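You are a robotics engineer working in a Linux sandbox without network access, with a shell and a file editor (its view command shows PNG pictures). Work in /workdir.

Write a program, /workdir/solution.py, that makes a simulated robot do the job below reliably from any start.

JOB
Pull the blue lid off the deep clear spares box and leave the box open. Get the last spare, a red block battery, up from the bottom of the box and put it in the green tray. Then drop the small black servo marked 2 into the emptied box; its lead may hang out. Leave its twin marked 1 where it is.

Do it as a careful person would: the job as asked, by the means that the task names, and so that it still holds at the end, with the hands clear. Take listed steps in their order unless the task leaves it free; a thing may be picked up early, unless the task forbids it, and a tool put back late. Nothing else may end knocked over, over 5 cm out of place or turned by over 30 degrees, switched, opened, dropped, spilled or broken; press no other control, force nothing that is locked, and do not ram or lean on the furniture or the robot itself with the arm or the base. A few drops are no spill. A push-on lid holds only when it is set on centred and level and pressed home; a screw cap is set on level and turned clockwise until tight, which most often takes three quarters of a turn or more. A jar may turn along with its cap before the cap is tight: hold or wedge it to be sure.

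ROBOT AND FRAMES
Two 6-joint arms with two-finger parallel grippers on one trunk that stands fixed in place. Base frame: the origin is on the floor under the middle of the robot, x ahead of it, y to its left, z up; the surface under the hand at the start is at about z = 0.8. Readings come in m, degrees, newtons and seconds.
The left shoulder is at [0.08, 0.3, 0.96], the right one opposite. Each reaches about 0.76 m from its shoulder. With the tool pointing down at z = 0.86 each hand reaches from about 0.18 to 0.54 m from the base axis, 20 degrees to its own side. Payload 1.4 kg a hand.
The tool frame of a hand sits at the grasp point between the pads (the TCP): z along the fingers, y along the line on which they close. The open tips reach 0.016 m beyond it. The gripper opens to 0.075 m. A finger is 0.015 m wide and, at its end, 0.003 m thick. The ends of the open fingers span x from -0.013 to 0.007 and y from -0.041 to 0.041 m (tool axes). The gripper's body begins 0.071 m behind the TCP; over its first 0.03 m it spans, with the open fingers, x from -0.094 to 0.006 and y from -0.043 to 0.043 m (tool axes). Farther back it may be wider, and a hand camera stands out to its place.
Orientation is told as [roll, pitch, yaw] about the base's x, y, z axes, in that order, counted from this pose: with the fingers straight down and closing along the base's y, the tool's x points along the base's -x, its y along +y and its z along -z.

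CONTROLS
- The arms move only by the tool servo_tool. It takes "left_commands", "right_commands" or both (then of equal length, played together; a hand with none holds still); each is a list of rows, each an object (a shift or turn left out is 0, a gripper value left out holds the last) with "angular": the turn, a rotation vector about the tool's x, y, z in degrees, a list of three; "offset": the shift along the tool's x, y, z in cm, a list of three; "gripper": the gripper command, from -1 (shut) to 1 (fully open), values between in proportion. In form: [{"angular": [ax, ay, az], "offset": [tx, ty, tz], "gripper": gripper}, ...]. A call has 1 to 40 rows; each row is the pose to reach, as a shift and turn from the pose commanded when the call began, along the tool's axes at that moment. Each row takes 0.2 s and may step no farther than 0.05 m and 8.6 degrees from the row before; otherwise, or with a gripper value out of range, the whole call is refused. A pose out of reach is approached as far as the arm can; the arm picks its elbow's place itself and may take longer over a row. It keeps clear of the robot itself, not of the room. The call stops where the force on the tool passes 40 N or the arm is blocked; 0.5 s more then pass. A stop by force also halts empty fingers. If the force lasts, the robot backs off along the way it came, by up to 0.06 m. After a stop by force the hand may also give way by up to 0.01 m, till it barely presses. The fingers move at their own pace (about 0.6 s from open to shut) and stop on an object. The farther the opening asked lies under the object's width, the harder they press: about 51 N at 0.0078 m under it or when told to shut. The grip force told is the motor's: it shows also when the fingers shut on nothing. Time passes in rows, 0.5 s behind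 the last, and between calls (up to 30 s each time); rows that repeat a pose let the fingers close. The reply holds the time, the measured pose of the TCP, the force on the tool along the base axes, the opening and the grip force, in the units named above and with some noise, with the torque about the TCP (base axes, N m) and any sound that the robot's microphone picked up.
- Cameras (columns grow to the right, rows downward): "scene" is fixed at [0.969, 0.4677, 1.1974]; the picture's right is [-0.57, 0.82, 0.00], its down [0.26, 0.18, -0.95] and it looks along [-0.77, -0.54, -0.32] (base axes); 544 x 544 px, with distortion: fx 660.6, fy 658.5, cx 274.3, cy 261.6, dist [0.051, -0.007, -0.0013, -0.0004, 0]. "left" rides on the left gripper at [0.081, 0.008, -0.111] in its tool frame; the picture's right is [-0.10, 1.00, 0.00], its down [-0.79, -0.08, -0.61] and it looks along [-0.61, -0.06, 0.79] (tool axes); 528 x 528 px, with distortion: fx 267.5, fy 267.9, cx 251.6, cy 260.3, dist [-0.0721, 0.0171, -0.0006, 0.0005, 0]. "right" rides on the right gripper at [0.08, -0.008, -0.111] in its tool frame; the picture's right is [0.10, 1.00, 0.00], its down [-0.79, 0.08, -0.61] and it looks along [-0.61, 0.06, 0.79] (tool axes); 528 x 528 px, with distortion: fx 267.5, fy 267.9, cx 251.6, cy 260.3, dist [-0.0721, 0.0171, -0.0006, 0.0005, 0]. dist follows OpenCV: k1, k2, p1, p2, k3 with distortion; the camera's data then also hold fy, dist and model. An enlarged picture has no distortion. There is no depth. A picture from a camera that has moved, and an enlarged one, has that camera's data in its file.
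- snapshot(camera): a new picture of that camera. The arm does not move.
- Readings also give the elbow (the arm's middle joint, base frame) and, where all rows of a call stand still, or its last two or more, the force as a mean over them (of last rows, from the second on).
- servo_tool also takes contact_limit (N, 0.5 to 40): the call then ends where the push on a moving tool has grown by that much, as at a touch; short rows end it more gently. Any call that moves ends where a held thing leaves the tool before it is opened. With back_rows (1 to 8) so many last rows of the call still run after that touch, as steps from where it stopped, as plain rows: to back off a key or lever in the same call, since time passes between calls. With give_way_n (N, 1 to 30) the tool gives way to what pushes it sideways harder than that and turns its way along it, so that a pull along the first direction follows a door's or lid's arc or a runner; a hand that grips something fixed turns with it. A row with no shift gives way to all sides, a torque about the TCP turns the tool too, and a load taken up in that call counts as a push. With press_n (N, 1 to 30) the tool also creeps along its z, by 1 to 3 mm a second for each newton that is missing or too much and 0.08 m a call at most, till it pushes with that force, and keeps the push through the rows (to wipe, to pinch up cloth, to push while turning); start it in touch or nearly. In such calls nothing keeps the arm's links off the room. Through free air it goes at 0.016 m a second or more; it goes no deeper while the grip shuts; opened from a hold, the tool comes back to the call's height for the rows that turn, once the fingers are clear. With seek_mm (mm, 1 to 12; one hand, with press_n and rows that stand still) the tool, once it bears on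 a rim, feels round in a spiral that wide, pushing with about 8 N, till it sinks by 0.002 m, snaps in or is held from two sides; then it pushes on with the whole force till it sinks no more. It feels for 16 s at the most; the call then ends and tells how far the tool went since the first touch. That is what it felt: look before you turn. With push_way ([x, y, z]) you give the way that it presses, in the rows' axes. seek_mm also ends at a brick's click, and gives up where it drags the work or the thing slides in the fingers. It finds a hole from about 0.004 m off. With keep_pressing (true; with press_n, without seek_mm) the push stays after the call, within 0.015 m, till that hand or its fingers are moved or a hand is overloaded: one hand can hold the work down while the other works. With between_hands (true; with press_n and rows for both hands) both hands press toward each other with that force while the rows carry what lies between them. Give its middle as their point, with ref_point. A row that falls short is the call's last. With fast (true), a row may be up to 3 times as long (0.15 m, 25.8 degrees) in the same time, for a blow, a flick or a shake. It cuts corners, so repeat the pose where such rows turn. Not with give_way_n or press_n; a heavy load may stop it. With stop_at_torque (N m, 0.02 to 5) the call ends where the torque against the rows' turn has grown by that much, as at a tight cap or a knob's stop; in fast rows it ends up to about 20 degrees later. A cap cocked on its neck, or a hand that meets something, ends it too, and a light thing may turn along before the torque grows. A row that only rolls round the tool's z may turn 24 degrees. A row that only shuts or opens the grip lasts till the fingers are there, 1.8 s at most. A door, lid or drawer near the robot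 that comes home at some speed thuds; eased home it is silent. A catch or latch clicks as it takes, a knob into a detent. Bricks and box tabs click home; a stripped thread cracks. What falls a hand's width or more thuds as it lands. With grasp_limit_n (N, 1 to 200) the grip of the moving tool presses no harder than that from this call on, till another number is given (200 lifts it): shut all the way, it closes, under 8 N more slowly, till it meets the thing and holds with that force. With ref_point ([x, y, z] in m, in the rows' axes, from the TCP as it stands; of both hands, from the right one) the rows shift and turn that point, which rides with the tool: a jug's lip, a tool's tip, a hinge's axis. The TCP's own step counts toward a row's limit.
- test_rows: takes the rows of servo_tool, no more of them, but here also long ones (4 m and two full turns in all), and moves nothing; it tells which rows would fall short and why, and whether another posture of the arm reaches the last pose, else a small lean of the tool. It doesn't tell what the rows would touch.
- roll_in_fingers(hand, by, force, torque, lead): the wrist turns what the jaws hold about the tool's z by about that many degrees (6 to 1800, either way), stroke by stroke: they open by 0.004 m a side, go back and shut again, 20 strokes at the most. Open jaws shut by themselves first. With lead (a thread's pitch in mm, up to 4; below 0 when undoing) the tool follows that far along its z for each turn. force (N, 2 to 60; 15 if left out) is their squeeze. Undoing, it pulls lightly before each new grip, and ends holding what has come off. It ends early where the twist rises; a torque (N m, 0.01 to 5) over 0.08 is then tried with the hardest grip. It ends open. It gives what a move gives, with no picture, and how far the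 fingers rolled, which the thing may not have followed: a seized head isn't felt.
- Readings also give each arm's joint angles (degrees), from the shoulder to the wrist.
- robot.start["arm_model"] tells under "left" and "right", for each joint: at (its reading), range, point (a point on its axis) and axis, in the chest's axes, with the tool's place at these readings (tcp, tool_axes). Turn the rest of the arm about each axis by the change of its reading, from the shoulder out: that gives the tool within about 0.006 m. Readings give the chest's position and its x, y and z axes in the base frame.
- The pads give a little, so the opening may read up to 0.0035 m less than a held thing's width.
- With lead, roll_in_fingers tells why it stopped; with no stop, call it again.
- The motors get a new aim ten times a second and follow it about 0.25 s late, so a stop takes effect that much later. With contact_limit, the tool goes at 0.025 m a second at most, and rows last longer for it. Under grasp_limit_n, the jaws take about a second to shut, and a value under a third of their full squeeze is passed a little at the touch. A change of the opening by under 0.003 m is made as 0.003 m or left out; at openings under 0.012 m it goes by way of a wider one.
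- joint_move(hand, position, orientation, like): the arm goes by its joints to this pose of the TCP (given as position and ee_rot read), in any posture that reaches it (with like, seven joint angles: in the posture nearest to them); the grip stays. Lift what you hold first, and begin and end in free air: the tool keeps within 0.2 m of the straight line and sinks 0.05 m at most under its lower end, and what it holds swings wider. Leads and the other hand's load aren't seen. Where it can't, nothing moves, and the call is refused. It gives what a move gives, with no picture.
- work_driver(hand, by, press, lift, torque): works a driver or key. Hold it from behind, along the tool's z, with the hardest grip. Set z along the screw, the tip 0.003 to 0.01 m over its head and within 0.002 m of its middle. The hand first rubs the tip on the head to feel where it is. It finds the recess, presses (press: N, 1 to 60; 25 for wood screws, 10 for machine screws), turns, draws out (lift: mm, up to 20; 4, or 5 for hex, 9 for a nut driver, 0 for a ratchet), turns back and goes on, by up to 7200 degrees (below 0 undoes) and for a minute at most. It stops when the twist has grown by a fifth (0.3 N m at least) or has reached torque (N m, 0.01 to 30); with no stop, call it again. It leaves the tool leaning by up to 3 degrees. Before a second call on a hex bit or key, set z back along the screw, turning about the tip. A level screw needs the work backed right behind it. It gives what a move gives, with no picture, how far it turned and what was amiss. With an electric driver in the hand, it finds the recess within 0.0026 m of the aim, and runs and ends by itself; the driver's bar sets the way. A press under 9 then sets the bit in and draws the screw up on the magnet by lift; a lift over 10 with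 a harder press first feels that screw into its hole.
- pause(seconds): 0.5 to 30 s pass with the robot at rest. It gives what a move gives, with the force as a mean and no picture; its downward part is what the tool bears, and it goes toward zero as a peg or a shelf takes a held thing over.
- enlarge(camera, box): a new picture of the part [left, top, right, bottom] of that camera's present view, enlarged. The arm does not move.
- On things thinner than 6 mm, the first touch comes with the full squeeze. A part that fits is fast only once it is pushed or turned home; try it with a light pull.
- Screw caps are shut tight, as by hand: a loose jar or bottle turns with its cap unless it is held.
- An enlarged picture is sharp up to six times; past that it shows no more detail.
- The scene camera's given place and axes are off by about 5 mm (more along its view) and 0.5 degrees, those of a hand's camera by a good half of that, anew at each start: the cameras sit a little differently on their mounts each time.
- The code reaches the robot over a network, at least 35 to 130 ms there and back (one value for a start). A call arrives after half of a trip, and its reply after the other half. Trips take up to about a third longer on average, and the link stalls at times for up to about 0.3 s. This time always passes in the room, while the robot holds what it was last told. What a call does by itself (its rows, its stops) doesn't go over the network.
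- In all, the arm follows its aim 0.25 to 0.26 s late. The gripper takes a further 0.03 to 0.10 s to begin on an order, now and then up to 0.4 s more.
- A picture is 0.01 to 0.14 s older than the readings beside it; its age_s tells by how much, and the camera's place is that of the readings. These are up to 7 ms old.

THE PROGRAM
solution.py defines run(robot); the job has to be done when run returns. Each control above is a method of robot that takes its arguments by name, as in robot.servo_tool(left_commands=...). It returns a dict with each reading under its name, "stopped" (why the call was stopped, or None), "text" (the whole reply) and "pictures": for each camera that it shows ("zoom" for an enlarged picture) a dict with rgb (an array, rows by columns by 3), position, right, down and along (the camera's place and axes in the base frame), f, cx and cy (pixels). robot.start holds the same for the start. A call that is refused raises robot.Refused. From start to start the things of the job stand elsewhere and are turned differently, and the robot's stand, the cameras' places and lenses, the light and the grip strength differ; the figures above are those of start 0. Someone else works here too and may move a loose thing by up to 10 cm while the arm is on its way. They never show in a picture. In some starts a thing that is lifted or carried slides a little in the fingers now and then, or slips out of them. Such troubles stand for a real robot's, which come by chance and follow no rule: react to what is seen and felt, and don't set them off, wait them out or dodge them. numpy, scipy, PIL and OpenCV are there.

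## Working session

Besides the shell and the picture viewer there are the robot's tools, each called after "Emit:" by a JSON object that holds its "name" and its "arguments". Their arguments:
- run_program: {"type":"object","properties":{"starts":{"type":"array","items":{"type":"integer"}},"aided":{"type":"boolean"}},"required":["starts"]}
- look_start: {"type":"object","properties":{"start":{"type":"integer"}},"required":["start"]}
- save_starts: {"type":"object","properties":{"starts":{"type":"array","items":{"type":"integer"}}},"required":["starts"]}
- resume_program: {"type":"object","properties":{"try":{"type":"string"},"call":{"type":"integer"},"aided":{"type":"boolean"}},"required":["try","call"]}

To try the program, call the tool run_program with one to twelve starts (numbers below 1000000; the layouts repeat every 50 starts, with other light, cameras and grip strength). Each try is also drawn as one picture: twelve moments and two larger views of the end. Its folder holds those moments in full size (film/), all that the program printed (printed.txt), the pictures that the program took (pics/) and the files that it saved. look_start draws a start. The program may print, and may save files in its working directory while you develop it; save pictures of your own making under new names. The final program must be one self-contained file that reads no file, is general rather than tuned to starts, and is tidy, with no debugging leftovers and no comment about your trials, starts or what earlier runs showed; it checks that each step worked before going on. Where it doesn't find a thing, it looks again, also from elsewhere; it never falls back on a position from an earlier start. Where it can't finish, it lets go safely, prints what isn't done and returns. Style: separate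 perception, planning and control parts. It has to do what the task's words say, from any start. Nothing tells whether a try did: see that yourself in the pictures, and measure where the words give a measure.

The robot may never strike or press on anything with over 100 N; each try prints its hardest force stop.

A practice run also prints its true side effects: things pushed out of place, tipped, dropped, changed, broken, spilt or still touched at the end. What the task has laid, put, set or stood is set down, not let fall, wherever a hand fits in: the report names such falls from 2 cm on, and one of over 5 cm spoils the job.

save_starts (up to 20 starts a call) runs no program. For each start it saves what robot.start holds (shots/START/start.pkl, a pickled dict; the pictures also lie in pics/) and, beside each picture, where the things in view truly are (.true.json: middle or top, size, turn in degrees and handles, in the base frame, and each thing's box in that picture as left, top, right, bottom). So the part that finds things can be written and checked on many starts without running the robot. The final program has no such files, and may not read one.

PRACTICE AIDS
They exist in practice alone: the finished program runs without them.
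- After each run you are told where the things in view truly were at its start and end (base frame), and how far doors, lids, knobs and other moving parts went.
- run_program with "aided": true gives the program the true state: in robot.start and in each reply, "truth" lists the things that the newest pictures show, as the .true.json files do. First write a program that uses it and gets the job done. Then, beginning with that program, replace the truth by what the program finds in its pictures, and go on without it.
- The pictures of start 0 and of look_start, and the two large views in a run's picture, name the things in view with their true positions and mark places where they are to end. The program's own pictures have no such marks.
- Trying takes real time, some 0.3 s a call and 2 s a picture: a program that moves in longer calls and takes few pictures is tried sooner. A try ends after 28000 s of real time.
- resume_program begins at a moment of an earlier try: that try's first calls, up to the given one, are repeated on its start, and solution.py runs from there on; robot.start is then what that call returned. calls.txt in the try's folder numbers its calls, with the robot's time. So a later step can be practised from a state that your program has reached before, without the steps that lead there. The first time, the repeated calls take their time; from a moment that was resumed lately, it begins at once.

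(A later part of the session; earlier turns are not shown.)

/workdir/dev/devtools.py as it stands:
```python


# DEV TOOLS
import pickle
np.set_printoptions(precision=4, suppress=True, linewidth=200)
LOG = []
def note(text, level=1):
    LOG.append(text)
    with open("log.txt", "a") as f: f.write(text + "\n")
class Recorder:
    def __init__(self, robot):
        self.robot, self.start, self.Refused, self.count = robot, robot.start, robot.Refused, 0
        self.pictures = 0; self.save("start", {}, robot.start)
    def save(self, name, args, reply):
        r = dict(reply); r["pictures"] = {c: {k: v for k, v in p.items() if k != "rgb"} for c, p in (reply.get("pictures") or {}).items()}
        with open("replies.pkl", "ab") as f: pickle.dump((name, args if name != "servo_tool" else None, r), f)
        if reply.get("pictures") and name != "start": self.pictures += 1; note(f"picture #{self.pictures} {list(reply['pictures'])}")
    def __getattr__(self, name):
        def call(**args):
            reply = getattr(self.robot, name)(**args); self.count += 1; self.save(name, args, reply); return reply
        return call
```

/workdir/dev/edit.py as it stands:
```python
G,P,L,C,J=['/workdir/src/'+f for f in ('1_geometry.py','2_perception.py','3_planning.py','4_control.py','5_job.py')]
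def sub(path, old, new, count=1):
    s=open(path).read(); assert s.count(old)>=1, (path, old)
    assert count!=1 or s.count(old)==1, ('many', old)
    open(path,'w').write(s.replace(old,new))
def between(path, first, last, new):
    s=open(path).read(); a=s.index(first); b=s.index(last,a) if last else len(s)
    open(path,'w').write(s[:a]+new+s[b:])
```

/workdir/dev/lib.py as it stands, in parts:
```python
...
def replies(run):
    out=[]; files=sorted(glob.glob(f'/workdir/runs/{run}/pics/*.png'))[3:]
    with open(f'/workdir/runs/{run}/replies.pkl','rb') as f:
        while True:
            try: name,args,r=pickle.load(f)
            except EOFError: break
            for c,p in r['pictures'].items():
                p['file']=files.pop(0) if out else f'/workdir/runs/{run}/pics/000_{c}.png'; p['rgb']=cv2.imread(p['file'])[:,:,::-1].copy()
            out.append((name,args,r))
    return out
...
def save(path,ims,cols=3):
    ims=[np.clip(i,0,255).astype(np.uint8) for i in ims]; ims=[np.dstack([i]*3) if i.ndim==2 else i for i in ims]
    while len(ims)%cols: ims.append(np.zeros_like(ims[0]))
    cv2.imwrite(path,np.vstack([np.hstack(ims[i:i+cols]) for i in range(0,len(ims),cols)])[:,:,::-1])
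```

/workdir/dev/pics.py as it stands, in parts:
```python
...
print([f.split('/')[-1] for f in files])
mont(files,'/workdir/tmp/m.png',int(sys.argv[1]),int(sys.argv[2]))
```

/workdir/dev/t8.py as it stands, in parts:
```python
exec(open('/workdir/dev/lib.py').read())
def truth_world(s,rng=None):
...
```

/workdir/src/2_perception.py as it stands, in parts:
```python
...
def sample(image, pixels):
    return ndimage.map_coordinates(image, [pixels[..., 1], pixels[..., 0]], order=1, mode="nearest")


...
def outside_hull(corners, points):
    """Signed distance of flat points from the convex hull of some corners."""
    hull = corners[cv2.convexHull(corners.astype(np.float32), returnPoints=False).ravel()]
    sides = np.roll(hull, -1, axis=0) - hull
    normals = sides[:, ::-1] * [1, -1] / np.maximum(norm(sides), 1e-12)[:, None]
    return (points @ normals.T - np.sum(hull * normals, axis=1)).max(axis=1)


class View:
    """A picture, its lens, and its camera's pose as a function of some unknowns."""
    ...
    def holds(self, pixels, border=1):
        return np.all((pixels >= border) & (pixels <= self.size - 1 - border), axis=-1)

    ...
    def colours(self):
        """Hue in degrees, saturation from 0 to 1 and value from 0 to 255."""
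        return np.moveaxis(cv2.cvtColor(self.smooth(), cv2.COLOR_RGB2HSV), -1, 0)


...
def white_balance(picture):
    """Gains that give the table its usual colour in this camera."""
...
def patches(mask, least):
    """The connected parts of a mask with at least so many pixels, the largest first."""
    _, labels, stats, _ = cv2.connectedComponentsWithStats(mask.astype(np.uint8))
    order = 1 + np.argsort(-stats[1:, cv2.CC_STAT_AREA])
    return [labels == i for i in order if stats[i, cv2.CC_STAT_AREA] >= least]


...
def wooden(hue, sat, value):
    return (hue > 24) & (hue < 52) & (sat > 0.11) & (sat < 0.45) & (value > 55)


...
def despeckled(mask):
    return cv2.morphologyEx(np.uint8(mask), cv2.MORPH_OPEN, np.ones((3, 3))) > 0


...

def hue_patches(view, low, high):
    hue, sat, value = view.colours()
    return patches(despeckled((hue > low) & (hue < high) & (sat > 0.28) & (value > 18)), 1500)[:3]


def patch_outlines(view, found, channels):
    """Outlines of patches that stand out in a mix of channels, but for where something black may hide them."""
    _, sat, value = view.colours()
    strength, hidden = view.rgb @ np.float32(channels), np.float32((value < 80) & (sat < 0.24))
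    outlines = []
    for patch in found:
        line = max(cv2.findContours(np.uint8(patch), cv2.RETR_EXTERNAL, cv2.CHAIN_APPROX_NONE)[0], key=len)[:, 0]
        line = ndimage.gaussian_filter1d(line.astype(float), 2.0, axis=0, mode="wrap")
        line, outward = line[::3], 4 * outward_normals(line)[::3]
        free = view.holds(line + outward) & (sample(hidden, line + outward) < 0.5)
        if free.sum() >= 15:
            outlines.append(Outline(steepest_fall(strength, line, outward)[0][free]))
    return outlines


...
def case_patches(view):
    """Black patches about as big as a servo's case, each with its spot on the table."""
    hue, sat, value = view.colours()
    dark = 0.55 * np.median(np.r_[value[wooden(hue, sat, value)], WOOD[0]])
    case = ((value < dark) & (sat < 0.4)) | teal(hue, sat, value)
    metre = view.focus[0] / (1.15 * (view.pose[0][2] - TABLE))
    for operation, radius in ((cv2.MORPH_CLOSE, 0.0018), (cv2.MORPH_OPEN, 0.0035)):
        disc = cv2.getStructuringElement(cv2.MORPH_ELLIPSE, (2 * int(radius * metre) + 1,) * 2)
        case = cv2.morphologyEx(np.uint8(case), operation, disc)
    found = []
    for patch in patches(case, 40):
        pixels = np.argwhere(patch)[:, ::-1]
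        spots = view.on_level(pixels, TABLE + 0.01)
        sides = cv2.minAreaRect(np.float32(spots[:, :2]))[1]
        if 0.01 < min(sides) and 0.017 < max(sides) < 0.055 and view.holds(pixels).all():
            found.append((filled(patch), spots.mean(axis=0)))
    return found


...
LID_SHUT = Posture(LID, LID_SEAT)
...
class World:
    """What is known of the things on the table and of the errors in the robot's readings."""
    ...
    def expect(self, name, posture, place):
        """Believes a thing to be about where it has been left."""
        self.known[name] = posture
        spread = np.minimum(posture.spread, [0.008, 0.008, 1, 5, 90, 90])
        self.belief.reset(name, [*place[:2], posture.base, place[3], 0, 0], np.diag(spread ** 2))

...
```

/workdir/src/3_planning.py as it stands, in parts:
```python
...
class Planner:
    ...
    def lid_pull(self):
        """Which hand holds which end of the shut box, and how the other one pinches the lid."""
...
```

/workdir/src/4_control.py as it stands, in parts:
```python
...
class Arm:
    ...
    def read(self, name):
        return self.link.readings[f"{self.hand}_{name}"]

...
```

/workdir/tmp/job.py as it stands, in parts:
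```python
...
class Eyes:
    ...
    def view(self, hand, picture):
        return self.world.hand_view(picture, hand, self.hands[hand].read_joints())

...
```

Emit:
{"name": "run_program", "arguments": {"starts": [38,39,40,41,42], "aided": true}}

```text
start 38: the program ran to its end; ended at 220 s after 131 calls; force stops 0; side effects: none; picture: runs/036_start38/film.png
truly, at the start (base frame, m): spares box middle [0.48, -0.15, 0.83], turned -90.0 degrees; block battery middle [0.48, -0.18, 0.828], turned -90.0 degrees; passed parts tray top [0.454, 0.115, 0.803], turned -143.0 degrees; number two micro servo middle [0.735, 0.048, 0.806], turned -39.0 degrees; lid middle [0.48, -0.15, 0.859], turned -90.0 degrees; passed parts tray middle [0.454, 0.115, 0.811], turned -143.0 degrees; brass standoff middle [0.647, 0.333, 0.802], turned -50.0 degrees; wire offcut middle [0.65, -0.361, 0.801], turned -80.0 degrees; small nylon gear middle [0.68, 0.27, 0.804], turned -90.0 degrees; splitter board middle [0.665, -0.175, 0.804], turned -102.0 degrees; power bank middle [0.661, 0.087, 0.807], turned -84.0 degrees; splitter board middle [0.74, -0.25, 0.804], turned -82.0 degrees; cable tie middle [0.666, -0.035, 0.802], turned 91.0 degrees; big speed controller middle [0.735, 0.129, 0.805], turned -63.0 degrees; battery pack middle [0.685, 0.55, 0.829], turned -80.0 degrees; motor wire middle [0.721, 0.089, 0.803]
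truly, at the end (base frame, m): spares box middle [0.481, -0.138, 0.83], turned -90.0 degrees; block battery middle [0.482, -0.168, 0.828], turned -90.0 degrees; passed parts tray top [0.454, 0.115, 0.803], turned -143.0 degrees; number two micro servo middle [0.735, 0.048, 0.806], turned -39.0 degrees; lid middle [0.601, 0.252, 0.808], turned -60.0 degrees; passed parts tray middle [0.454, 0.115, 0.811], turned -143.0 degrees; soldering iron middle [0.773, -0.48, 0.84], turned -90.0 degrees
truly, parts that move: number two servo shaft turns from -90 (shut) to 90 (open) degrees: 20 at the start, 20 to 20 on the way, 20 at the end
fake move ('lid',) [ 0.021 -0.065  0.   ]
Setback: found no way to hold the box and pinch its lid.
fake move ('battery', 'box') [ 0.02  -0.038  0.   ]
Setback: the battery is no longer where it was.
fake move ('tray',) [0.029 0.084 0.   ]
Setback: found no way to reach into the tray.
Setback: found no way to reach into the tray.
Setback: found no way to reach into the tray.
Setback: found no way to reach into the tray.
Setback: found no way to reach into the tray.
Setback: found no way to reach into the tray.
Setback: found no way to reach into the tray.
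Not done: putting the battery in the tray, putting servo 2 in the box.

start 39: the program ran to its end; ended at 253 s after 134 calls; force stops 0; side effects: none; picture: runs/036_start39/film.png
truly, at the start (base frame, m): spares box middle [0.43, -0.2, 0.83], turned -90.0 degrees; block battery middle [0.43, -0.23, 0.828], turned -90.0 degrees; passed parts tray top [0.405, 0.082, 0.803], turned 72.0 degrees; number two micro servo middle [0.685, -0.002, 0.806], turned -39.0 degrees; lid middle [0.43, -0.2, 0.859], turned -90.0 degrees; brass standoff middle [0.597, 0.283, 0.802], turned -50.0 degrees; passed parts tray middle [0.405, 0.082, 0.811], turned 72.0 degrees; servo holder middle [0.635, 0.36, 0.808], turned -90.0 degrees; small nylon gear middle [0.63, 0.22, 0.804], turned -90.0 degrees; battery pack middle [0.635, 0.5, 0.829], turned -80.0 degrees; splitter board middle [0.615, -0.225, 0.804], turned -102.0 degrees; battery pack middle [0.608, 0.558, 0.807], turned -104.0 degrees; power bank middle [0.611, 0.037, 0.807], turned -84.0 degrees; big speed controller middle [0.685, 0.079, 0.805], turned -63.0 degrees; cable tie middle [0.616, -0.085, 0.802], turned 91.0 degrees; capacitor wire middle [0.686, 0.056, 0.803]
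truly, at the end (base frame, m): spares box middle [0.43, -0.2, 0.83], turned -90.0 degrees; block battery middle [0.43, -0.23, 0.828], turned -90.0 degrees; passed parts tray top [0.405, 0.082, 0.803], turned 72.0 degrees; number two micro servo middle [0.685, -0.002, 0.806], turned -39.0 degrees; lid middle [0.43, -0.2, 0.859], turned -90.0 degrees; brass standoff middle [0.597, 0.283, 0.802], turned -50.0 degrees; passed parts tray middle [0.405, 0.082, 0.811], turned 72.0 degrees; small nylon gear middle [0.63, 0.22, 0.804], turned -90.0 degrees; splitter board middle [0.615, -0.225, 0.804], turned -102.0 degrees; soldering iron middle [0.723, -0.53, 0.84], turned -90.0 degrees; splitter board middle [0.69, -0.3, 0.804], turned -82.0 degrees
truly, parts that move: pulse knob turns from 0 (shut) to 270 (open) degrees: 67.5 at the start, 67.5 to 67.5 on the way, 67.5 at the end; sweep button slides from 0 (shut) to 2 (open) mm: -0 at the start, -0 to -0 on the way, -0 at the end; centre button slides from 0 (shut) to 2 (open) mm: -0 at the start, -0 to -0 on the way, -0 at the end; number two servo shaft turns from -90 (shut) to 90 (open) degrees: 20 at the start, 20 to 20 on the way, 20 at the end
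fake move ('lid',) [-0.033 -0.068  0.   ]
Setback: the lid is no longer where it was.
Setback: the lid is no longer where it was.
Setback: the lid is no longer where it was.
Setback: the lid is no longer where it was.
Setback: the lid is no longer where it was.
Setback: the lid is no longer where it was.
Setback: the lid is no longer where it was.
Setback: the lid is no longer where it was.
Not done: opening the box, putting the battery in the tray, putting servo 2 in the box.

start 40: the program ran to its end; ended at 214 s after 124 calls; force stops 0; side effects: none; picture: runs/036_start40/film.png
truly, at the start (base frame, m): spares box middle [0.48, -0.15, 0.83], turned -90.0 degrees; block battery middle [0.48, -0.18, 0.828], turned -90.0 degrees; passed parts tray top [0.432, 0.134, 0.803], turned -124.0 degrees; number two micro servo middle [0.735, 0.048, 0.806], turned -39.0 degrees; lid middle [0.48, -0.15, 0.859], turned -90.0 degrees; passed parts tray middle [0.432, 0.134, 0.811], turned -124.0 degrees; small nylon gear middle [0.68, 0.27, 0.804], turned -90.0 degrees; splitter board middle [0.665, -0.175, 0.804], turned -102.0 degrees; power bank middle [0.661, 0.087, 0.807], turned -84.0 degrees; cable tie middle [0.666, -0.035, 0.802], turned 91.0 degrees; battery pack middle [0.685, 0.55, 0.829], turned -80.0 degrees; big speed controller middle [0.735, 0.129, 0.805], turned -63.0 degrees; motor wire middle [0.721, 0.089, 0.803]; motor wire middle [0.727, 0.091, 0.804]; capacitor wire middle [0.736, 0.106, 0.803]; battery pack middle [0.658, 0.608, 0.807], turned -104.0 degrees
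truly, at the end (base frame, m): spares box middle [0.478, -0.141, 0.83], turned -90.0 degrees; block battery middle [0.479, -0.171, 0.828], turned -90.0 degrees; passed parts tray top [0.432, 0.134, 0.803], turned -124.0 degrees; number two micro servo middle [0.735, 0.048, 0.806], turned -39.0 degrees; passed parts tray middle [0.432, 0.134, 0.811], turned -124.0 degrees; lid middle [0.59, 0.26, 0.808], turned -60.0 degrees; brass standoff middle [0.647, 0.333, 0.802], turned -50.0 degrees; servo holder middle [0.685, 0.41, 0.808], turned -90.0 degrees; battery pack middle [0.685, 0.55, 0.829], turned -80.0 degrees; small nylon gear middle [0.68, 0.27, 0.804], turned -90.0 degrees; soldering iron middle [0.773, -0.48, 0.84], turned -90.0 degrees; splitter board middle [0.665, -0.175, 0.804], turned -102.0 degrees
truly, parts that move: number two servo shaft turns from -90 (shut) to 90 (open) degrees: 20 at the start, 20 to 20 on the way, 20 at the end
fake move ('lid',) [ 0.039 -0.034  0.   ]
Setback: found no way to hold the box and pinch its lid.
fake move ('battery', 'box') [-0.043  0.069  0.   ]
Setback: the battery is no longer where it was.
fake move ('tray',) [0.012 0.094 0.   ]
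Setback: found no way to reach into the tray.
Setback: found no way to reach into the tray.
Setback: found no way to reach into the tray.
Setback: found no way to reach into the tray.
Setback: found no way to reach into the tray.
Setback: found no way to reach into the tray.
Setback: found no way to reach into the tray.
Not done: putting the battery in the tray, putting servo 2 in the box.

start 41: the program ran to its end; ended at 329 s after 174 calls; force stops 0; side effects: none; picture: runs/036_start41/film.png
truly, at the start (base frame, m): spares box middle [0.43, -0.15, 0.83], turned -90.0 degrees; block battery middle [0.43, -0.18, 0.828], turned -90.0 degrees; passed parts tray top [0.399, 0.095, 0.803], turned 96.0 degrees; number two micro servo middle [0.685, 0.048, 0.806], turned -39.0 degrees; lid middle [0.43, -0.15, 0.859], turned -90.0 degrees; brass standoff middle [0.597, 0.333, 0.802], turned -50.0 degrees; passed parts tray middle [0.399, 0.095, 0.811], turned 96.0 degrees; wire offcut middle [0.6, -0.361, 0.801], turned -80.0 degrees; small nylon gear middle [0.63, 0.27, 0.804], turned -90.0 degrees; splitter board middle [0.615, -0.175, 0.804], turned -102.0 degrees; servo holder middle [0.635, 0.41, 0.808], turned -90.0 degrees; splitter board middle [0.69, -0.25, 0.804], turned -82.0 degrees; power bank middle [0.611, 0.087, 0.807], turned -84.0 degrees; big speed controller middle [0.685, 0.129, 0.805], turned -63.0 degrees; cable tie middle [0.616, -0.035, 0.802], turned 91.0 degrees; battery pack middle [0.635, 0.55, 0.829], turned -80.0 degrees
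truly, at the end (base frame, m): spares box middle [0.427, -0.139, 0.83], turned -89.0 degrees; block battery middle [0.399, 0.095, 0.828], turned -150.0 degrees; passed parts tray top [0.399, 0.095, 0.803], turned 96.0 degrees; number two micro servo middle [0.435, -0.119, 0.813], turned -16.0 degrees; servo lead middle [0.425, -0.174, 0.835]; lid middle [0.525, 0.263, 0.808], turned -59.0 degrees; number two servo plug middle [0.453, -0.137, 0.811], turned 37.0 degrees; passed parts tray middle [0.399, 0.095, 0.811], turned 96.0 degrees; number two servo shaft middle [0.445, -0.106, 0.808], turned to 20.0 degrees (shut -90.0, open 90.0); small nylon gear middle [0.63, 0.27, 0.804], turned -90.0 degrees; soldering iron middle [0.723, -0.48, 0.84], turned -90.0 degrees; splitter board middle [0.615, -0.175, 0.804], turned -102.0 degrees; iron cord middle [0.691, -0.582, 0.808]; splitter board middle [0.69, -0.25, 0.804], turned -82.0 degrees; iron stand middle [0.73, -0.48, 0.825], turned -90.0 degrees
truly, parts that move: number two servo shaft turns from -90 (shut) to 90 (open) degrees: 20 at the start, 20 to 20 on the way, 20 at the end; pulse knob turns from 0 (shut) to 270 (open) degrees: 67.5 at the start, 67.5 to 67.5 on the way, 67.5 at the end; big controller brake switch slides from 0 (shut) to 2 (open) mm: 0 at the start, 0 to 0 on the way, 0 at the end; number one servo shaft turns from -90 (shut) to 90 (open) degrees: -35 at the start, -35 to -35 on the way, -35 at the end
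fake move ('lid',) [-0.024  0.027  0.   ]
Setback: the lid is no longer where it was.
fake move ('battery', 'box') [-0.009 -0.077  0.   ]
Setback: the battery is no longer where it was.
fake move ('tray',) [-0.006 -0.032  0.   ]
fake move ('servo',) [-0.019 -0.023  0.   ]
Setback: the servo is no longer where it was.
fake move ('box',) [-0.055  0.028  0.   ]
The job is done.

start 42: the program ran to its end; ended at 346 s after 201 calls; force stops 0; side effects: none; picture: runs/036_start42/film.png
truly, at the start (base frame, m): spares box middle [0.38, -0.15, 0.83], turned -90.0 degrees; block battery middle [0.38, -0.18, 0.828], turned -90.0 degrees; passed parts tray top [0.343, 0.17, 0.803], turned 90.0 degrees; number two micro servo middle [0.635, 0.048, 0.806], turned -39.0 degrees; lid middle [0.38, -0.15, 0.859], turned -90.0 degrees; passed parts tray middle [0.343, 0.17, 0.811], turned 90.0 degrees; brass standoff middle [0.547, 0.333, 0.802], turned -50.0 degrees; wire offcut middle [0.55, -0.361, 0.801], turned -80.0 degrees; small nylon gear middle [0.58, 0.27, 0.804], turned -90.0 degrees; splitter board middle [0.565, -0.175, 0.804], turned -102.0 degrees; splitter board middle [0.64, -0.25, 0.804], turned -82.0 degrees; power bank middle [0.561, 0.087, 0.807], turned -84.0 degrees; big speed controller middle [0.635, 0.129, 0.805], turned -63.0 degrees; soldering iron middle [0.673, -0.48, 0.84], turned -90.0 degrees; capacitor wire middle [0.633, 0.106, 0.802]; battery pack middle [0.585, 0.55, 0.829], turned -80.0 degrees
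truly, at the end (base frame, m): spares box middle [0.382, -0.139, 0.83], turned -91.0 degrees; block battery middle [0.343, 0.168, 0.828], turned -1.0 degrees; passed parts tray top [0.343, 0.17, 0.803], turned 90.0 degrees; number two micro servo middle [0.394, -0.138, 0.816], turned -31.0 degrees; lid middle [0.476, 0.313, 0.808], turned -60.0 degrees; servo lead middle [0.378, -0.182, 0.84]; passed parts tray middle [0.343, 0.17, 0.811], turned 90.0 degrees; number two servo plug middle [0.405, -0.139, 0.805], turned 23.0 degrees; number two servo shaft middle [0.406, -0.128, 0.81], turned to 20.0 degrees (shut -90.0, open 90.0); soldering iron middle [0.673, -0.48, 0.84], turned -90.0 degrees; splitter board middle [0.565, -0.175, 0.804], turned -102.0 degrees; iron cord middle [0.641, -0.582, 0.808]; splitter board middle [0.64, -0.25, 0.804], turned -82.0 degrees; iron stand middle [0.68, -0.48, 0.825], turned -90.0 degrees; power bank middle [0.561, 0.087, 0.807], turned -84.0 degrees; solder reel middle [0.717, -0.339, 0.812], turned -100.0 degrees
truly, parts that move: sweep button slides from 0 (shut) to 2 (open) mm: -0 at the start, -0 to -0 on the way, -0 at the end; number two servo shaft turns from -90 (shut) to 90 (open) degrees: 20 at the start, 20 to 20 on the way, 20 at the end; pulse knob turns from 0 (shut) to 270 (open) degrees: 67.5 at the start, 67.5 to 67.5 on the way, 67.5 at the end; store button slides from 0 (shut) to 2 (open) mm: -0 at the start, -0 to -0 on the way, -0 at the end; big controller brake switch slides from 0 (shut) to 2 (open) mm: 0 at the start, 0 to 0 on the way, 0 at the end; number one servo shaft turns from -90 (shut) to 90 (open) degrees: -35 at the start, -35 to -35 on the way, -35 at the end
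fake move ('lid',) [0.06  0.074 0.   ]
Setback: the lid is no longer where it was.
fake move ('battery', 'box') [0.094 0.015 0.   ]
Setback: the battery is no longer where it was.
fake move ('tray',) [ 0.009 -0.044  0.   ]
fake move ('servo',) [-0.08   0.055  0.   ]
Setback: the servo is no longer where it was.
fake move ('box',) [0.012 0.077 0.   ]
The job is done.
```

```bash
cd /workdir && grep -v "^label\|^picture" runs/036_start39/log.txt | cut -c1-170 | sed -n '1,75p'
```

```text
fit lid scene n=89 misfit=0.05 surprise=2.2 share=1.00 h=0.017 [ 0.4275 -0.2037  0.851  90.2452 -0.0083  0.0017]
fit lid scene n=89 misfit=0.05 surprise=1.0 share=1.00 h=0.017 [ 0.4275 -0.2038  0.851  90.3223 -0.0078  0.0018]
fit lid scene n=89 misfit=0.05 surprise=2.4 share=1.00 h=0.017 [ 0.4275 -0.2039  0.851  90.3985 -0.0074  0.002 ]
fit tray scene n=98 misfit=0.17 surprise=0.1 share=0.88 h=0.0215 [ 0.3961  0.0777  0.8    72.7606 -0.0027 -0.0053]
fit tray scene n=98 misfit=0.31 surprise=1.5 share=0.88 h=0.0215 [ 0.3935  0.0774  0.8    73.5349 -0.0044 -0.0116]
fit tray scene n=98 misfit=0.18 surprise=1.4 share=0.88 h=0.0215 [  0.395    0.0779   0.8    252.4986   0.0019   0.006 ]
fit tray left n=84 misfit=0.31 surprise=1.8 share=0.50 h=0.0215 [ 0.4     0.0799  0.8    72.2732 -0.001  -0.0112]
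fit lid right n=51 misfit=0.53 surprise=1.4 share=0.25 h=0.017 [ 0.4288 -0.2031  0.851  90.7082 -0.007   0.0009]
fit lid right n=37 misfit=0.12 surprise=2.0 share=0.25 h=0.017 [ 0.4303 -0.198   0.851  90.0419 -0.008   0.0018]
3.0 l [0.3938 0.3025 0.9594] F=[-0.3, -0.3, -1.4] op=0.075 gf=0.0 q=[ 0. 24. 80. 75. 90. -0.]  
5.8 r [ 0.3026 -0.3008  0.9608] F=[-0.1, -0.5, -2.2] op=0.075 gf=0.0 q=[ -0.   4. 105.  72.  90.  -0.]  
8.2 r [ 0.3287 -0.4235  0.9663] F=[-3.2, 2.4, -1.0] op=0.075 gf=0.1 q=[-23.   8.  98.  67.  91.  -5.]  
10.6 l [0.3827 0.3335 1.0026] F=[2.3, 0.0, 2.2] op=0.075 gf=0.1 q=[-6.  2. 98. 58. 89.  2.]  
fit tray left n=73 misfit=0.22 surprise=0.9 share=0.38 h=0.0215 [ 0.4006  0.0823  0.8    72.3797 -0.0012 -0.0097]
14.3 l [0.3847 0.0832 0.9451] F=[-4.2, 2.8, -0.8] op=0.075 gf=0.0 q=[34. 21. 88. 54. 89.  2.]  
fit tray left n=179 misfit=0.30 surprise=4.0 share=1.00 h=0.0215 [ 0.3995  0.0828  0.8    72.4099  0.0204  0.0225]
18.0 l [0.5514 0.1091 0.9851] F=[-3.5, 1.4, -0.6] op=0.075 gf=0.0 q=[21. 43. 46. 58. 89.  1.]  
fit servo left n=56 misfit=0.03 surprise=0.0 share=1.00 h=0.012 [  0.6806   0.002    0.8    -38.823   -0.0002   0.0001]
fit servo left n=56 misfit=0.03 surprise=0.0 share=1.00 h=0.012 [  0.678    0.0037   0.8032 -38.8096   0.3959  -0.1981]
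fit twin left n=56 misfit=0.05 surprise=0.0 share=1.00 h=0.012 [  0.7322   0.0045   0.8    -39.3791  -0.0011   0.0002]
20.6 l [0.6175 0.0228 0.9257] F=[-7.7, 3.5, -1.0] op=0.075 gf=0.0 q=[27. 61. 31. 45. 90.  2.]  
fit servo left n=56 misfit=0.05 surprise=1.9 share=1.00 h=0.012 [  0.6807   0.0001   0.8    -39.0385   0.0015   0.0003]
fit twin left n=56 misfit=0.05 surprise=0.1 share=1.00 h=0.012 [  0.7333   0.002    0.8    -39.5394  -0.003    0.0013]
23.7 l [ 0.363  -0.1251  1.0136] F=[3.1, -3.6, 2.1] op=0.075 gf=0.1 q=[55. 36. 53. 54. 89.  1.]  
fit lid left n=125 misfit=0.23 surprise=2.6 share=1.00 h=0.017 [ 0.4284 -0.1989  0.851  89.8669  0.0195  0.023 ]
26.8 l [ 0.4147 -0.1322  0.9777] F=[-5.4, 5.1, -1.9] op=0.075 gf=0.0 q=[ 46.  45.  48.  50.  66. -30.]  
fit lid left n=162 misfit=0.19 surprise=1.3 share=1.00 h=0.017 [ 0.4285 -0.1984  0.851  90.0607  0.0324  0.024 ]
31.2 l [0.412  0.3489 0.9782] F=[6.1, 1.7, 1.8] op=0.075 gf=0.0 q=[-9. 13. 90. 59. 84. -8.]  
33.0 l [0.3291 0.421  0.9706] F=[1.7, 0.1, -0.3] op=0.075 gf=0.1 q=[-24.   4. 101.  61.  88.  -3.]  
36.6 r [ 0.4086 -0.1949  0.9924] F=[-2.6, -1.7, -1.5] op=0.075 gf=0.0 q=[17. 14. 86. 63. 92.  0.]  
fit lid right n=173 misfit=0.14 surprise=3.2 share=1.00 h=0.017 [ 0.4305 -0.1969  0.851  90.1924  0.0146  0.0386]
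FAKE MOVE ('lid',) [-0.0331 -0.0679  0.    ] -5
pull plan ('right', -1, 'left')
40.1 r [ 0.3939 -0.3205  0.9362] F=[-4.3, 3.0, -2.0] op=0.075 gf=0.0 q=[-19.  30.  85.  77.  68.  39.]  
41.9 r [ 0.3882 -0.3757  0.9297] F=[-2.8, 2.0, 0.6] op=0.075 gf=0.0 q=[-34.  36.  85.  82.  60.  54.]  
fit lid right n=174 misfit=15.53 surprise=47.1 share=0.25 h=0.017 [ 0.4015 -0.2653  0.851  85.9207  0.0909 -0.0155]
SETBACK the lid is no longer where it was
45.7 r [ 0.3774 -0.2852  0.9682] F=[4.5, -0.9, 0.8] op=0.075 gf=0.1 q=[-4. 13. 93. 67. 83. 14.]  
47.4 r [ 0.3774 -0.26    0.9934] F=[4.3, -0.1, 1.9] op=0.075 gf=0.1 q=[ 7.  5. 97. 62. 91. -1.]  
fit lid right n=145 misfit=20.97 surprise=42.5 share=0.19 h=0.017 [ 0.3983 -0.2644  0.851  85.636   0.011   0.0331]
fit lid right n=145 misfit=0.11 surprise=1.9 share=1.00 h=0.017 [ 0.432  -0.1952  0.851  89.9646  0.0057 -0.0096]
fit lid right n=145 misfit=0.11 surprise=0.6 share=1.00 h=0.017 [ 0.432  -0.1952  0.851  89.9808  0.0056 -0.0096]
fit lid right n=145 misfit=0.11 surprise=1.9 share=1.00 h=0.017 [ 0.432  -0.1952  0.851  89.9966  0.0055 -0.0097]
SHIFT lid [ 0.397 -0.265  0.851 85.478  0.015  0.039] -> [ 0.432 -0.195  0.851 89.981  0.006 -0.01 ]
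51.0 r [ 0.3673 -0.1735  1.0177] F=[-0.9, -1.0, -3.1] op=0.075 gf=0.0 q=[ 28.   2.  95.  62. 110.  36.]  
fit lid right n=150 misfit=0.15 surprise=3.1 share=1.00 h=0.017 [ 0.4351 -0.1961  0.851  90.1795 -0.0069 -0.0106]
pull plan ('right', -1, 'left')
54.9 r [ 0.4271 -0.283   0.9323] F=[-7.2, 3.4, -1.5] op=0.075 gf=0.1 q=[-15.  34.  82.  77.  63.  61.]  
56.1 r [ 0.436  -0.307   0.9287] F=[-1.6, 1.9, 0.3] op=0.075 gf=0.0 q=[-21.  38.  80.  79.  57.  64.]  
fit lid right n=170 misfit=0.26 surprise=5.8 share=0.88 h=0.017 [ 0.4375 -0.1929  0.851  90.4142  0.0282  0.0198]
57.9 r [ 0.4368 -0.2923  0.8288] F=[-3.6, 0.8, 1.8] op=0.075 gf=0.0 q=[-19.  46.  92.  59.  57.  66.]  
58.9 r [ 0.4381 -0.2935  0.8287] F=[-2.3, 0.6, 0.0] op=0.075 gf=0.0 q=[-19.  46.  91.  59.  57.  65.]  
59.9 r [ 0.4368 -0.2919  0.829 ] F=[1.8, -1.9, -0.8] op=0.075 gf=0.0 q=[-19.  46.  91.  60.  57.  66.]  
fit lid right n=359 misfit=12.62 surprise=1.8 share=0.62 h=0.017 [ 0.4381 -0.1923  0.8511 90.5614  0.0421  0.0358]
61.0 r [ 0.4361 -0.2917  0.829 ] F=[0.2, -0.2, -0.2] op=0.075 gf=0.1 q=[-19.  46.  91.  60.  57.  66.]  
62.8 r [ 0.4361 -0.2917  0.829 ] F=[0.6, -0.7, -0.4] op=0.075 gf=0.0 q=[-19.  46.  91.  60.  57.  66.]  
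67.9 r [ 0.4377 -0.3365  0.8375] F=[-3.5, 0.7, -0.9] op=0.075 gf=0.0 q=[-17.  37.  92.  58.  80.  71.]  
69.9 r [ 0.4375 -0.3378  0.8373] F=[-1.1, 1.3, 1.3] op=0.0639 gf=0.1 q=[-17.  37.  92.  58.  80.  71.]  
72.7 r [ 0.4381 -0.3374  0.908 ] F=[0.6, 0.5, -1.3] op=0.0639 gf=0.1 q=[-17.  32.  83.  72.  80.  71.]  
SETBACK the lid is no longer where it was
73.6 r [ 0.4381 -0.3372  0.9082] F=[1.0, 0.1, -2.4] op=0.0639 gf=0.1 q=[-17.  32.  83.  72.  80.  71.]  
78.0 r [ 0.421  -0.2181  0.973 ] F=[5.6, 0.4, 2.8] op=0.075 gf=0.0 q=[10. 18. 85. 65. 89. 14.]  
79.8 r [ 0.4173 -0.1921  0.9948] F=[3.5, 0.5, 0.2] op=0.075 gf=0.0 q=[17. 14. 85. 63. 91. -1.]  
fit lid right n=172 misfit=0.13 surprise=0.4 share=1.00 h=0.017 [ 0.4381 -0.1937  0.851  90.7139  0.0189  0.0272]
pull plan ('right', -1, 'left')
83.9 r [ 0.4285 -0.2705  0.9366] F=[-7.7, 2.1, -2.1] op=0.075 gf=0.1 q=[-12.  33.  81.  76.  65.  49.]  
85.7 r [ 0.4408 -0.3049  0.9301] F=[-3.8, 1.2, -0.2] op=0.075 gf=0.1 q=[-20.  38.  79.  79.  58.  64.]  
fit lid right n=178 misfit=0.25 surprise=3.9 share=1.00 h=0.017 [ 0.4379 -0.192   0.8511 90.4855  0.0461  0.0485]
87.7 r [ 0.4397 -0.2908  0.8315] F=[0.6, -0.9, 1.7] op=0.075 gf=0.1 q=[-18.  45.  91.  60.  57.  66.]  
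88.7 r [ 0.439  -0.2919  0.8294] F=[-1.8, 0.9, 1.5] op=0.075 gf=0.1 q=[-19.  46.  91.  59.  57.  66.]  
fit lid right n=358 misfit=12.79 surprise=1.4 share=0.62 h=0.017 [ 0.438  -0.1925  0.8511 90.5161  0.0623  0.0541]
fit lid right n=46 misfit=9.23 surprise=409.2 share=0.06 h=0.017 [ 0.4495 -0.19    0.851  91.3552  0.0971 -0.0039]
89.8 r [ 0.4392 -0.2914  0.8298] F=[0.5, -0.4, -0.4] op=0.075 gf=0.0 q=[-19.  46.  91.  59.  57.  66.]  
91.6 r [ 0.4392 -0.2914  0.8298] F=[0.5, -0.3, -0.3] op=0.075 gf=0.0 q=[-19.  46.  91.  59.  57.  66.]  
96.8 r [ 0.4391 -0.3361  0.8386] F=[-3.7, 1.5, -0.2] op=0.075 gf=0.1 q=[-17.  37.  93.  57.  80.  71.]  
```

```bash
cd /workdir && cat > dev/t13.py <<'E'
# python3 dev/t13.py thing run:n,n ...  draws the outlines found
exec(open('/workdir/dev/lib.py').read())
ims=[]
for a in sys.argv[2:]:
    run,ns=a.split(':'); R=replies(run); S=R[0][2]; pics=[(c,p) for n,_,r in R[1:] for c,p in r['pictures'].items()]
    for n in map(int,ns.split(',')):
        cam=next(c for c,p in pics[:n][::-1] if c!='zoom')
        v=View(pics[n-1][1],white_balance(S['pictures'][cam]),[],None); im=v.rgb.copy()
        for o,col in zip(World.OUTLINES[sys.argv[1]](v),[(0,255,0),(255,0,0),(255,255,0),(255,0,255)]*3):
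            for p in o.pixels: cv2.circle(im,tuple(map(int,p)),1,col,-1)
        ims.append(cv2.resize(im,(528,528),interpolation=cv2.INTER_AREA))
save('/workdir/tmp/m.png',ims,3)
E
grep -B1 "fit lid right" runs/036_start39/log.txt | grep picture | head -8 | tr '\n' ' '; python3 dev/t13.py lid 036_start39:10,13,14
```

```text
picture #9 ['right'] picture #10 ['right'] picture #11 ['right'] picture #12 ['right'] picture #13 ['right'] picture #14 ['right'] picture #15 ['right'] picture #16 ['right'] 
```

View /workdir/tmp/m.png

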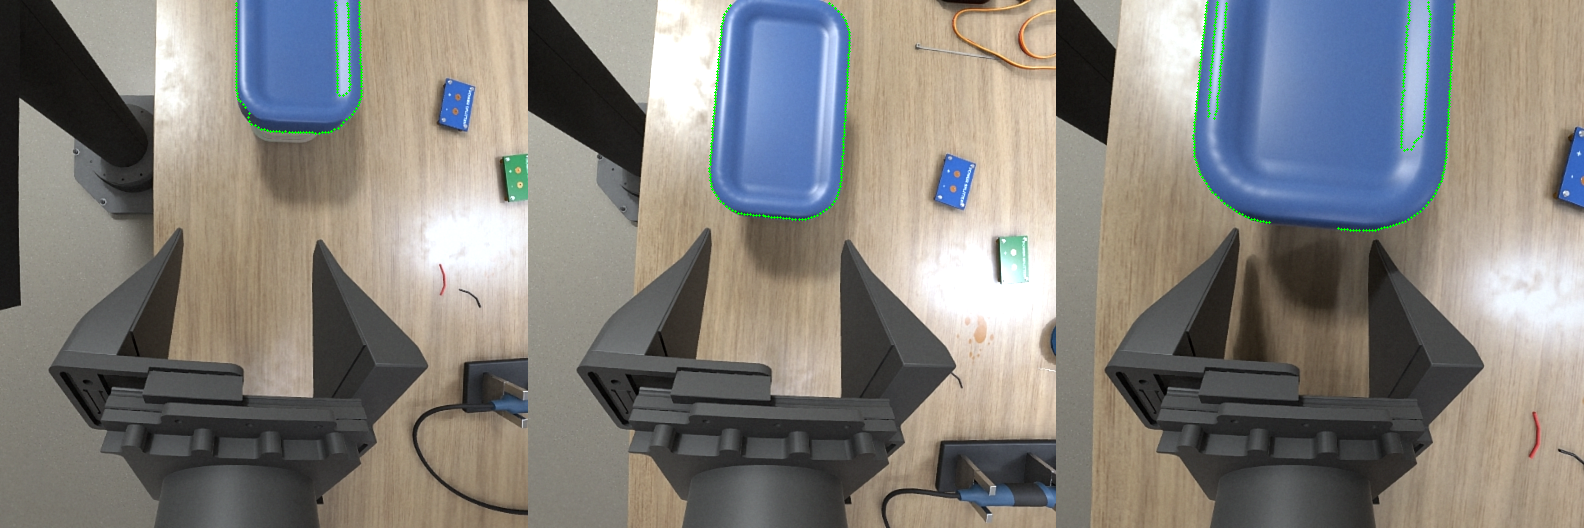

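```bash
cd /workdir && python3 - <<'E'
exec(open('dev/edit.py').read())
between(P,"def hue_patches(view, low, high):","def patch_outlines",'''def disc(radius):
    return cv2.getStructuringElement(cv2.MORPH_ELLIPSE, (2 * int(radius) + 1,) * 2)


def hue_patches(view, low, high):
    """The largest patches of a hue, with the streaks of glare on them."""
    hue, sat, value = view.colours()
    mask = despeckled((hue > low) & (hue < high) & (sat > 0.28) & (value > 18))
    between = cv2.morphologyEx(np.uint8(mask), cv2.MORPH_CLOSE, disc(20)) > 0
    return patches(mask | (between & (value > 130) & (sat <= 0.28) & ~wooden(hue, sat, value)), 1500)[:3]


''')
sub(P,'''    """Outlines of patches that stand out in a mix of channels, but for where something black may hide them."""''','''    """Outlines of convex things that stand out in a mix of channels, but for where something may hide them."""''')
sub(P,'''        free = view.holds(line + outward) & (sample(hidden, line + outward) < 0.5)
''','''        free = view.holds(line + outward) & (sample(hidden, line + outward) < 0.5) & (outside_hull(line, line) > -6)
''')
sub(P,'''        disc = cv2.getStructuringElement(cv2.MORPH_ELLIPSE, (2 * int(radius * metre) + 1,) * 2)
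        case = cv2.morphologyEx(np.uint8(case), operation, disc)
''','''        case = cv2.morphologyEx(np.uint8(case), operation, disc(radius * metre))
''')
E
python3 dev/t13.py lid 036_start39:10,14 036_start41:14,15,16,17
cat > dev/t14.py <<'E'
exec(open('/workdir/dev/t8.py').read().split("if __name__")[0])
S,T,W,P=truth_world(41)
for n in ('box','battery','tray','servo','twin'): W.known.pop(n)
W.expect('tray',W.POSTURES['tray'][0],[0.4,0.3,0,0,0,0])
for yaw in (-90,-105,-75):
  print(yaw)
  for x in np.arange(0.28,0.6,0.03):
    row=''
    for y in np.arange(0.06,-0.32,-0.03):
        W.expect('lid',LID_SHUT,[x,y,0,yaw,0,0])
        try: h,e,p=P.lid_pull(); row+=h[0].upper()
        except Setback: row+='.'
    print(f'{x:.2f}',row)
E
python3 dev/t14.py | paste - - - - - - - - - - - -
```

```text
-90	0.28 .L.RRRRRRRRRR	0.31 .L.RRRRRRRRRR	0.34 .L.RRRRRRRRRR	0.37 .LRRRRRRRRRRR	0.40 .LRRRRRRRRRRR	0.43 .LRRRRRRRRRR.	0.46 .LRRRRRRRRR..	0.49 .LRRRRRRRR...	0.52 RLRRRRRRR....	0.55 LLRRRRRR.....	0.58 LLLRRR.......
-105	0.28 .LLLL.RRRRRRR	0.31 .LLLLLRRRRRRR	0.34 .LLLLLRRRRRRR	0.37 .LLLLLRRRRRRR	0.40 .LLLLLRRRRRR.	0.43 .LLLLLRRRRR..	0.46 .LLLLLLRRR...	0.49 LLLLLLRRR....	0.52 .LL..RR......	0.55 .............	0.58 .............
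-75	0.28 RRRRRRRRRRRRR	0.31 RRRRRRRRRRRRR	0.34 RRRRRRRRRRRRR	0.37 RRRRRRRRRRRRR	0.40 RRRRRRRRRRRRR	0.43 RRRRRRRRRRR..	0.46 RRRRRRRRRR...	0.49 RRRRRRRR.....	0.52 ..RR.........	0.55 .............	0.58 .............
```

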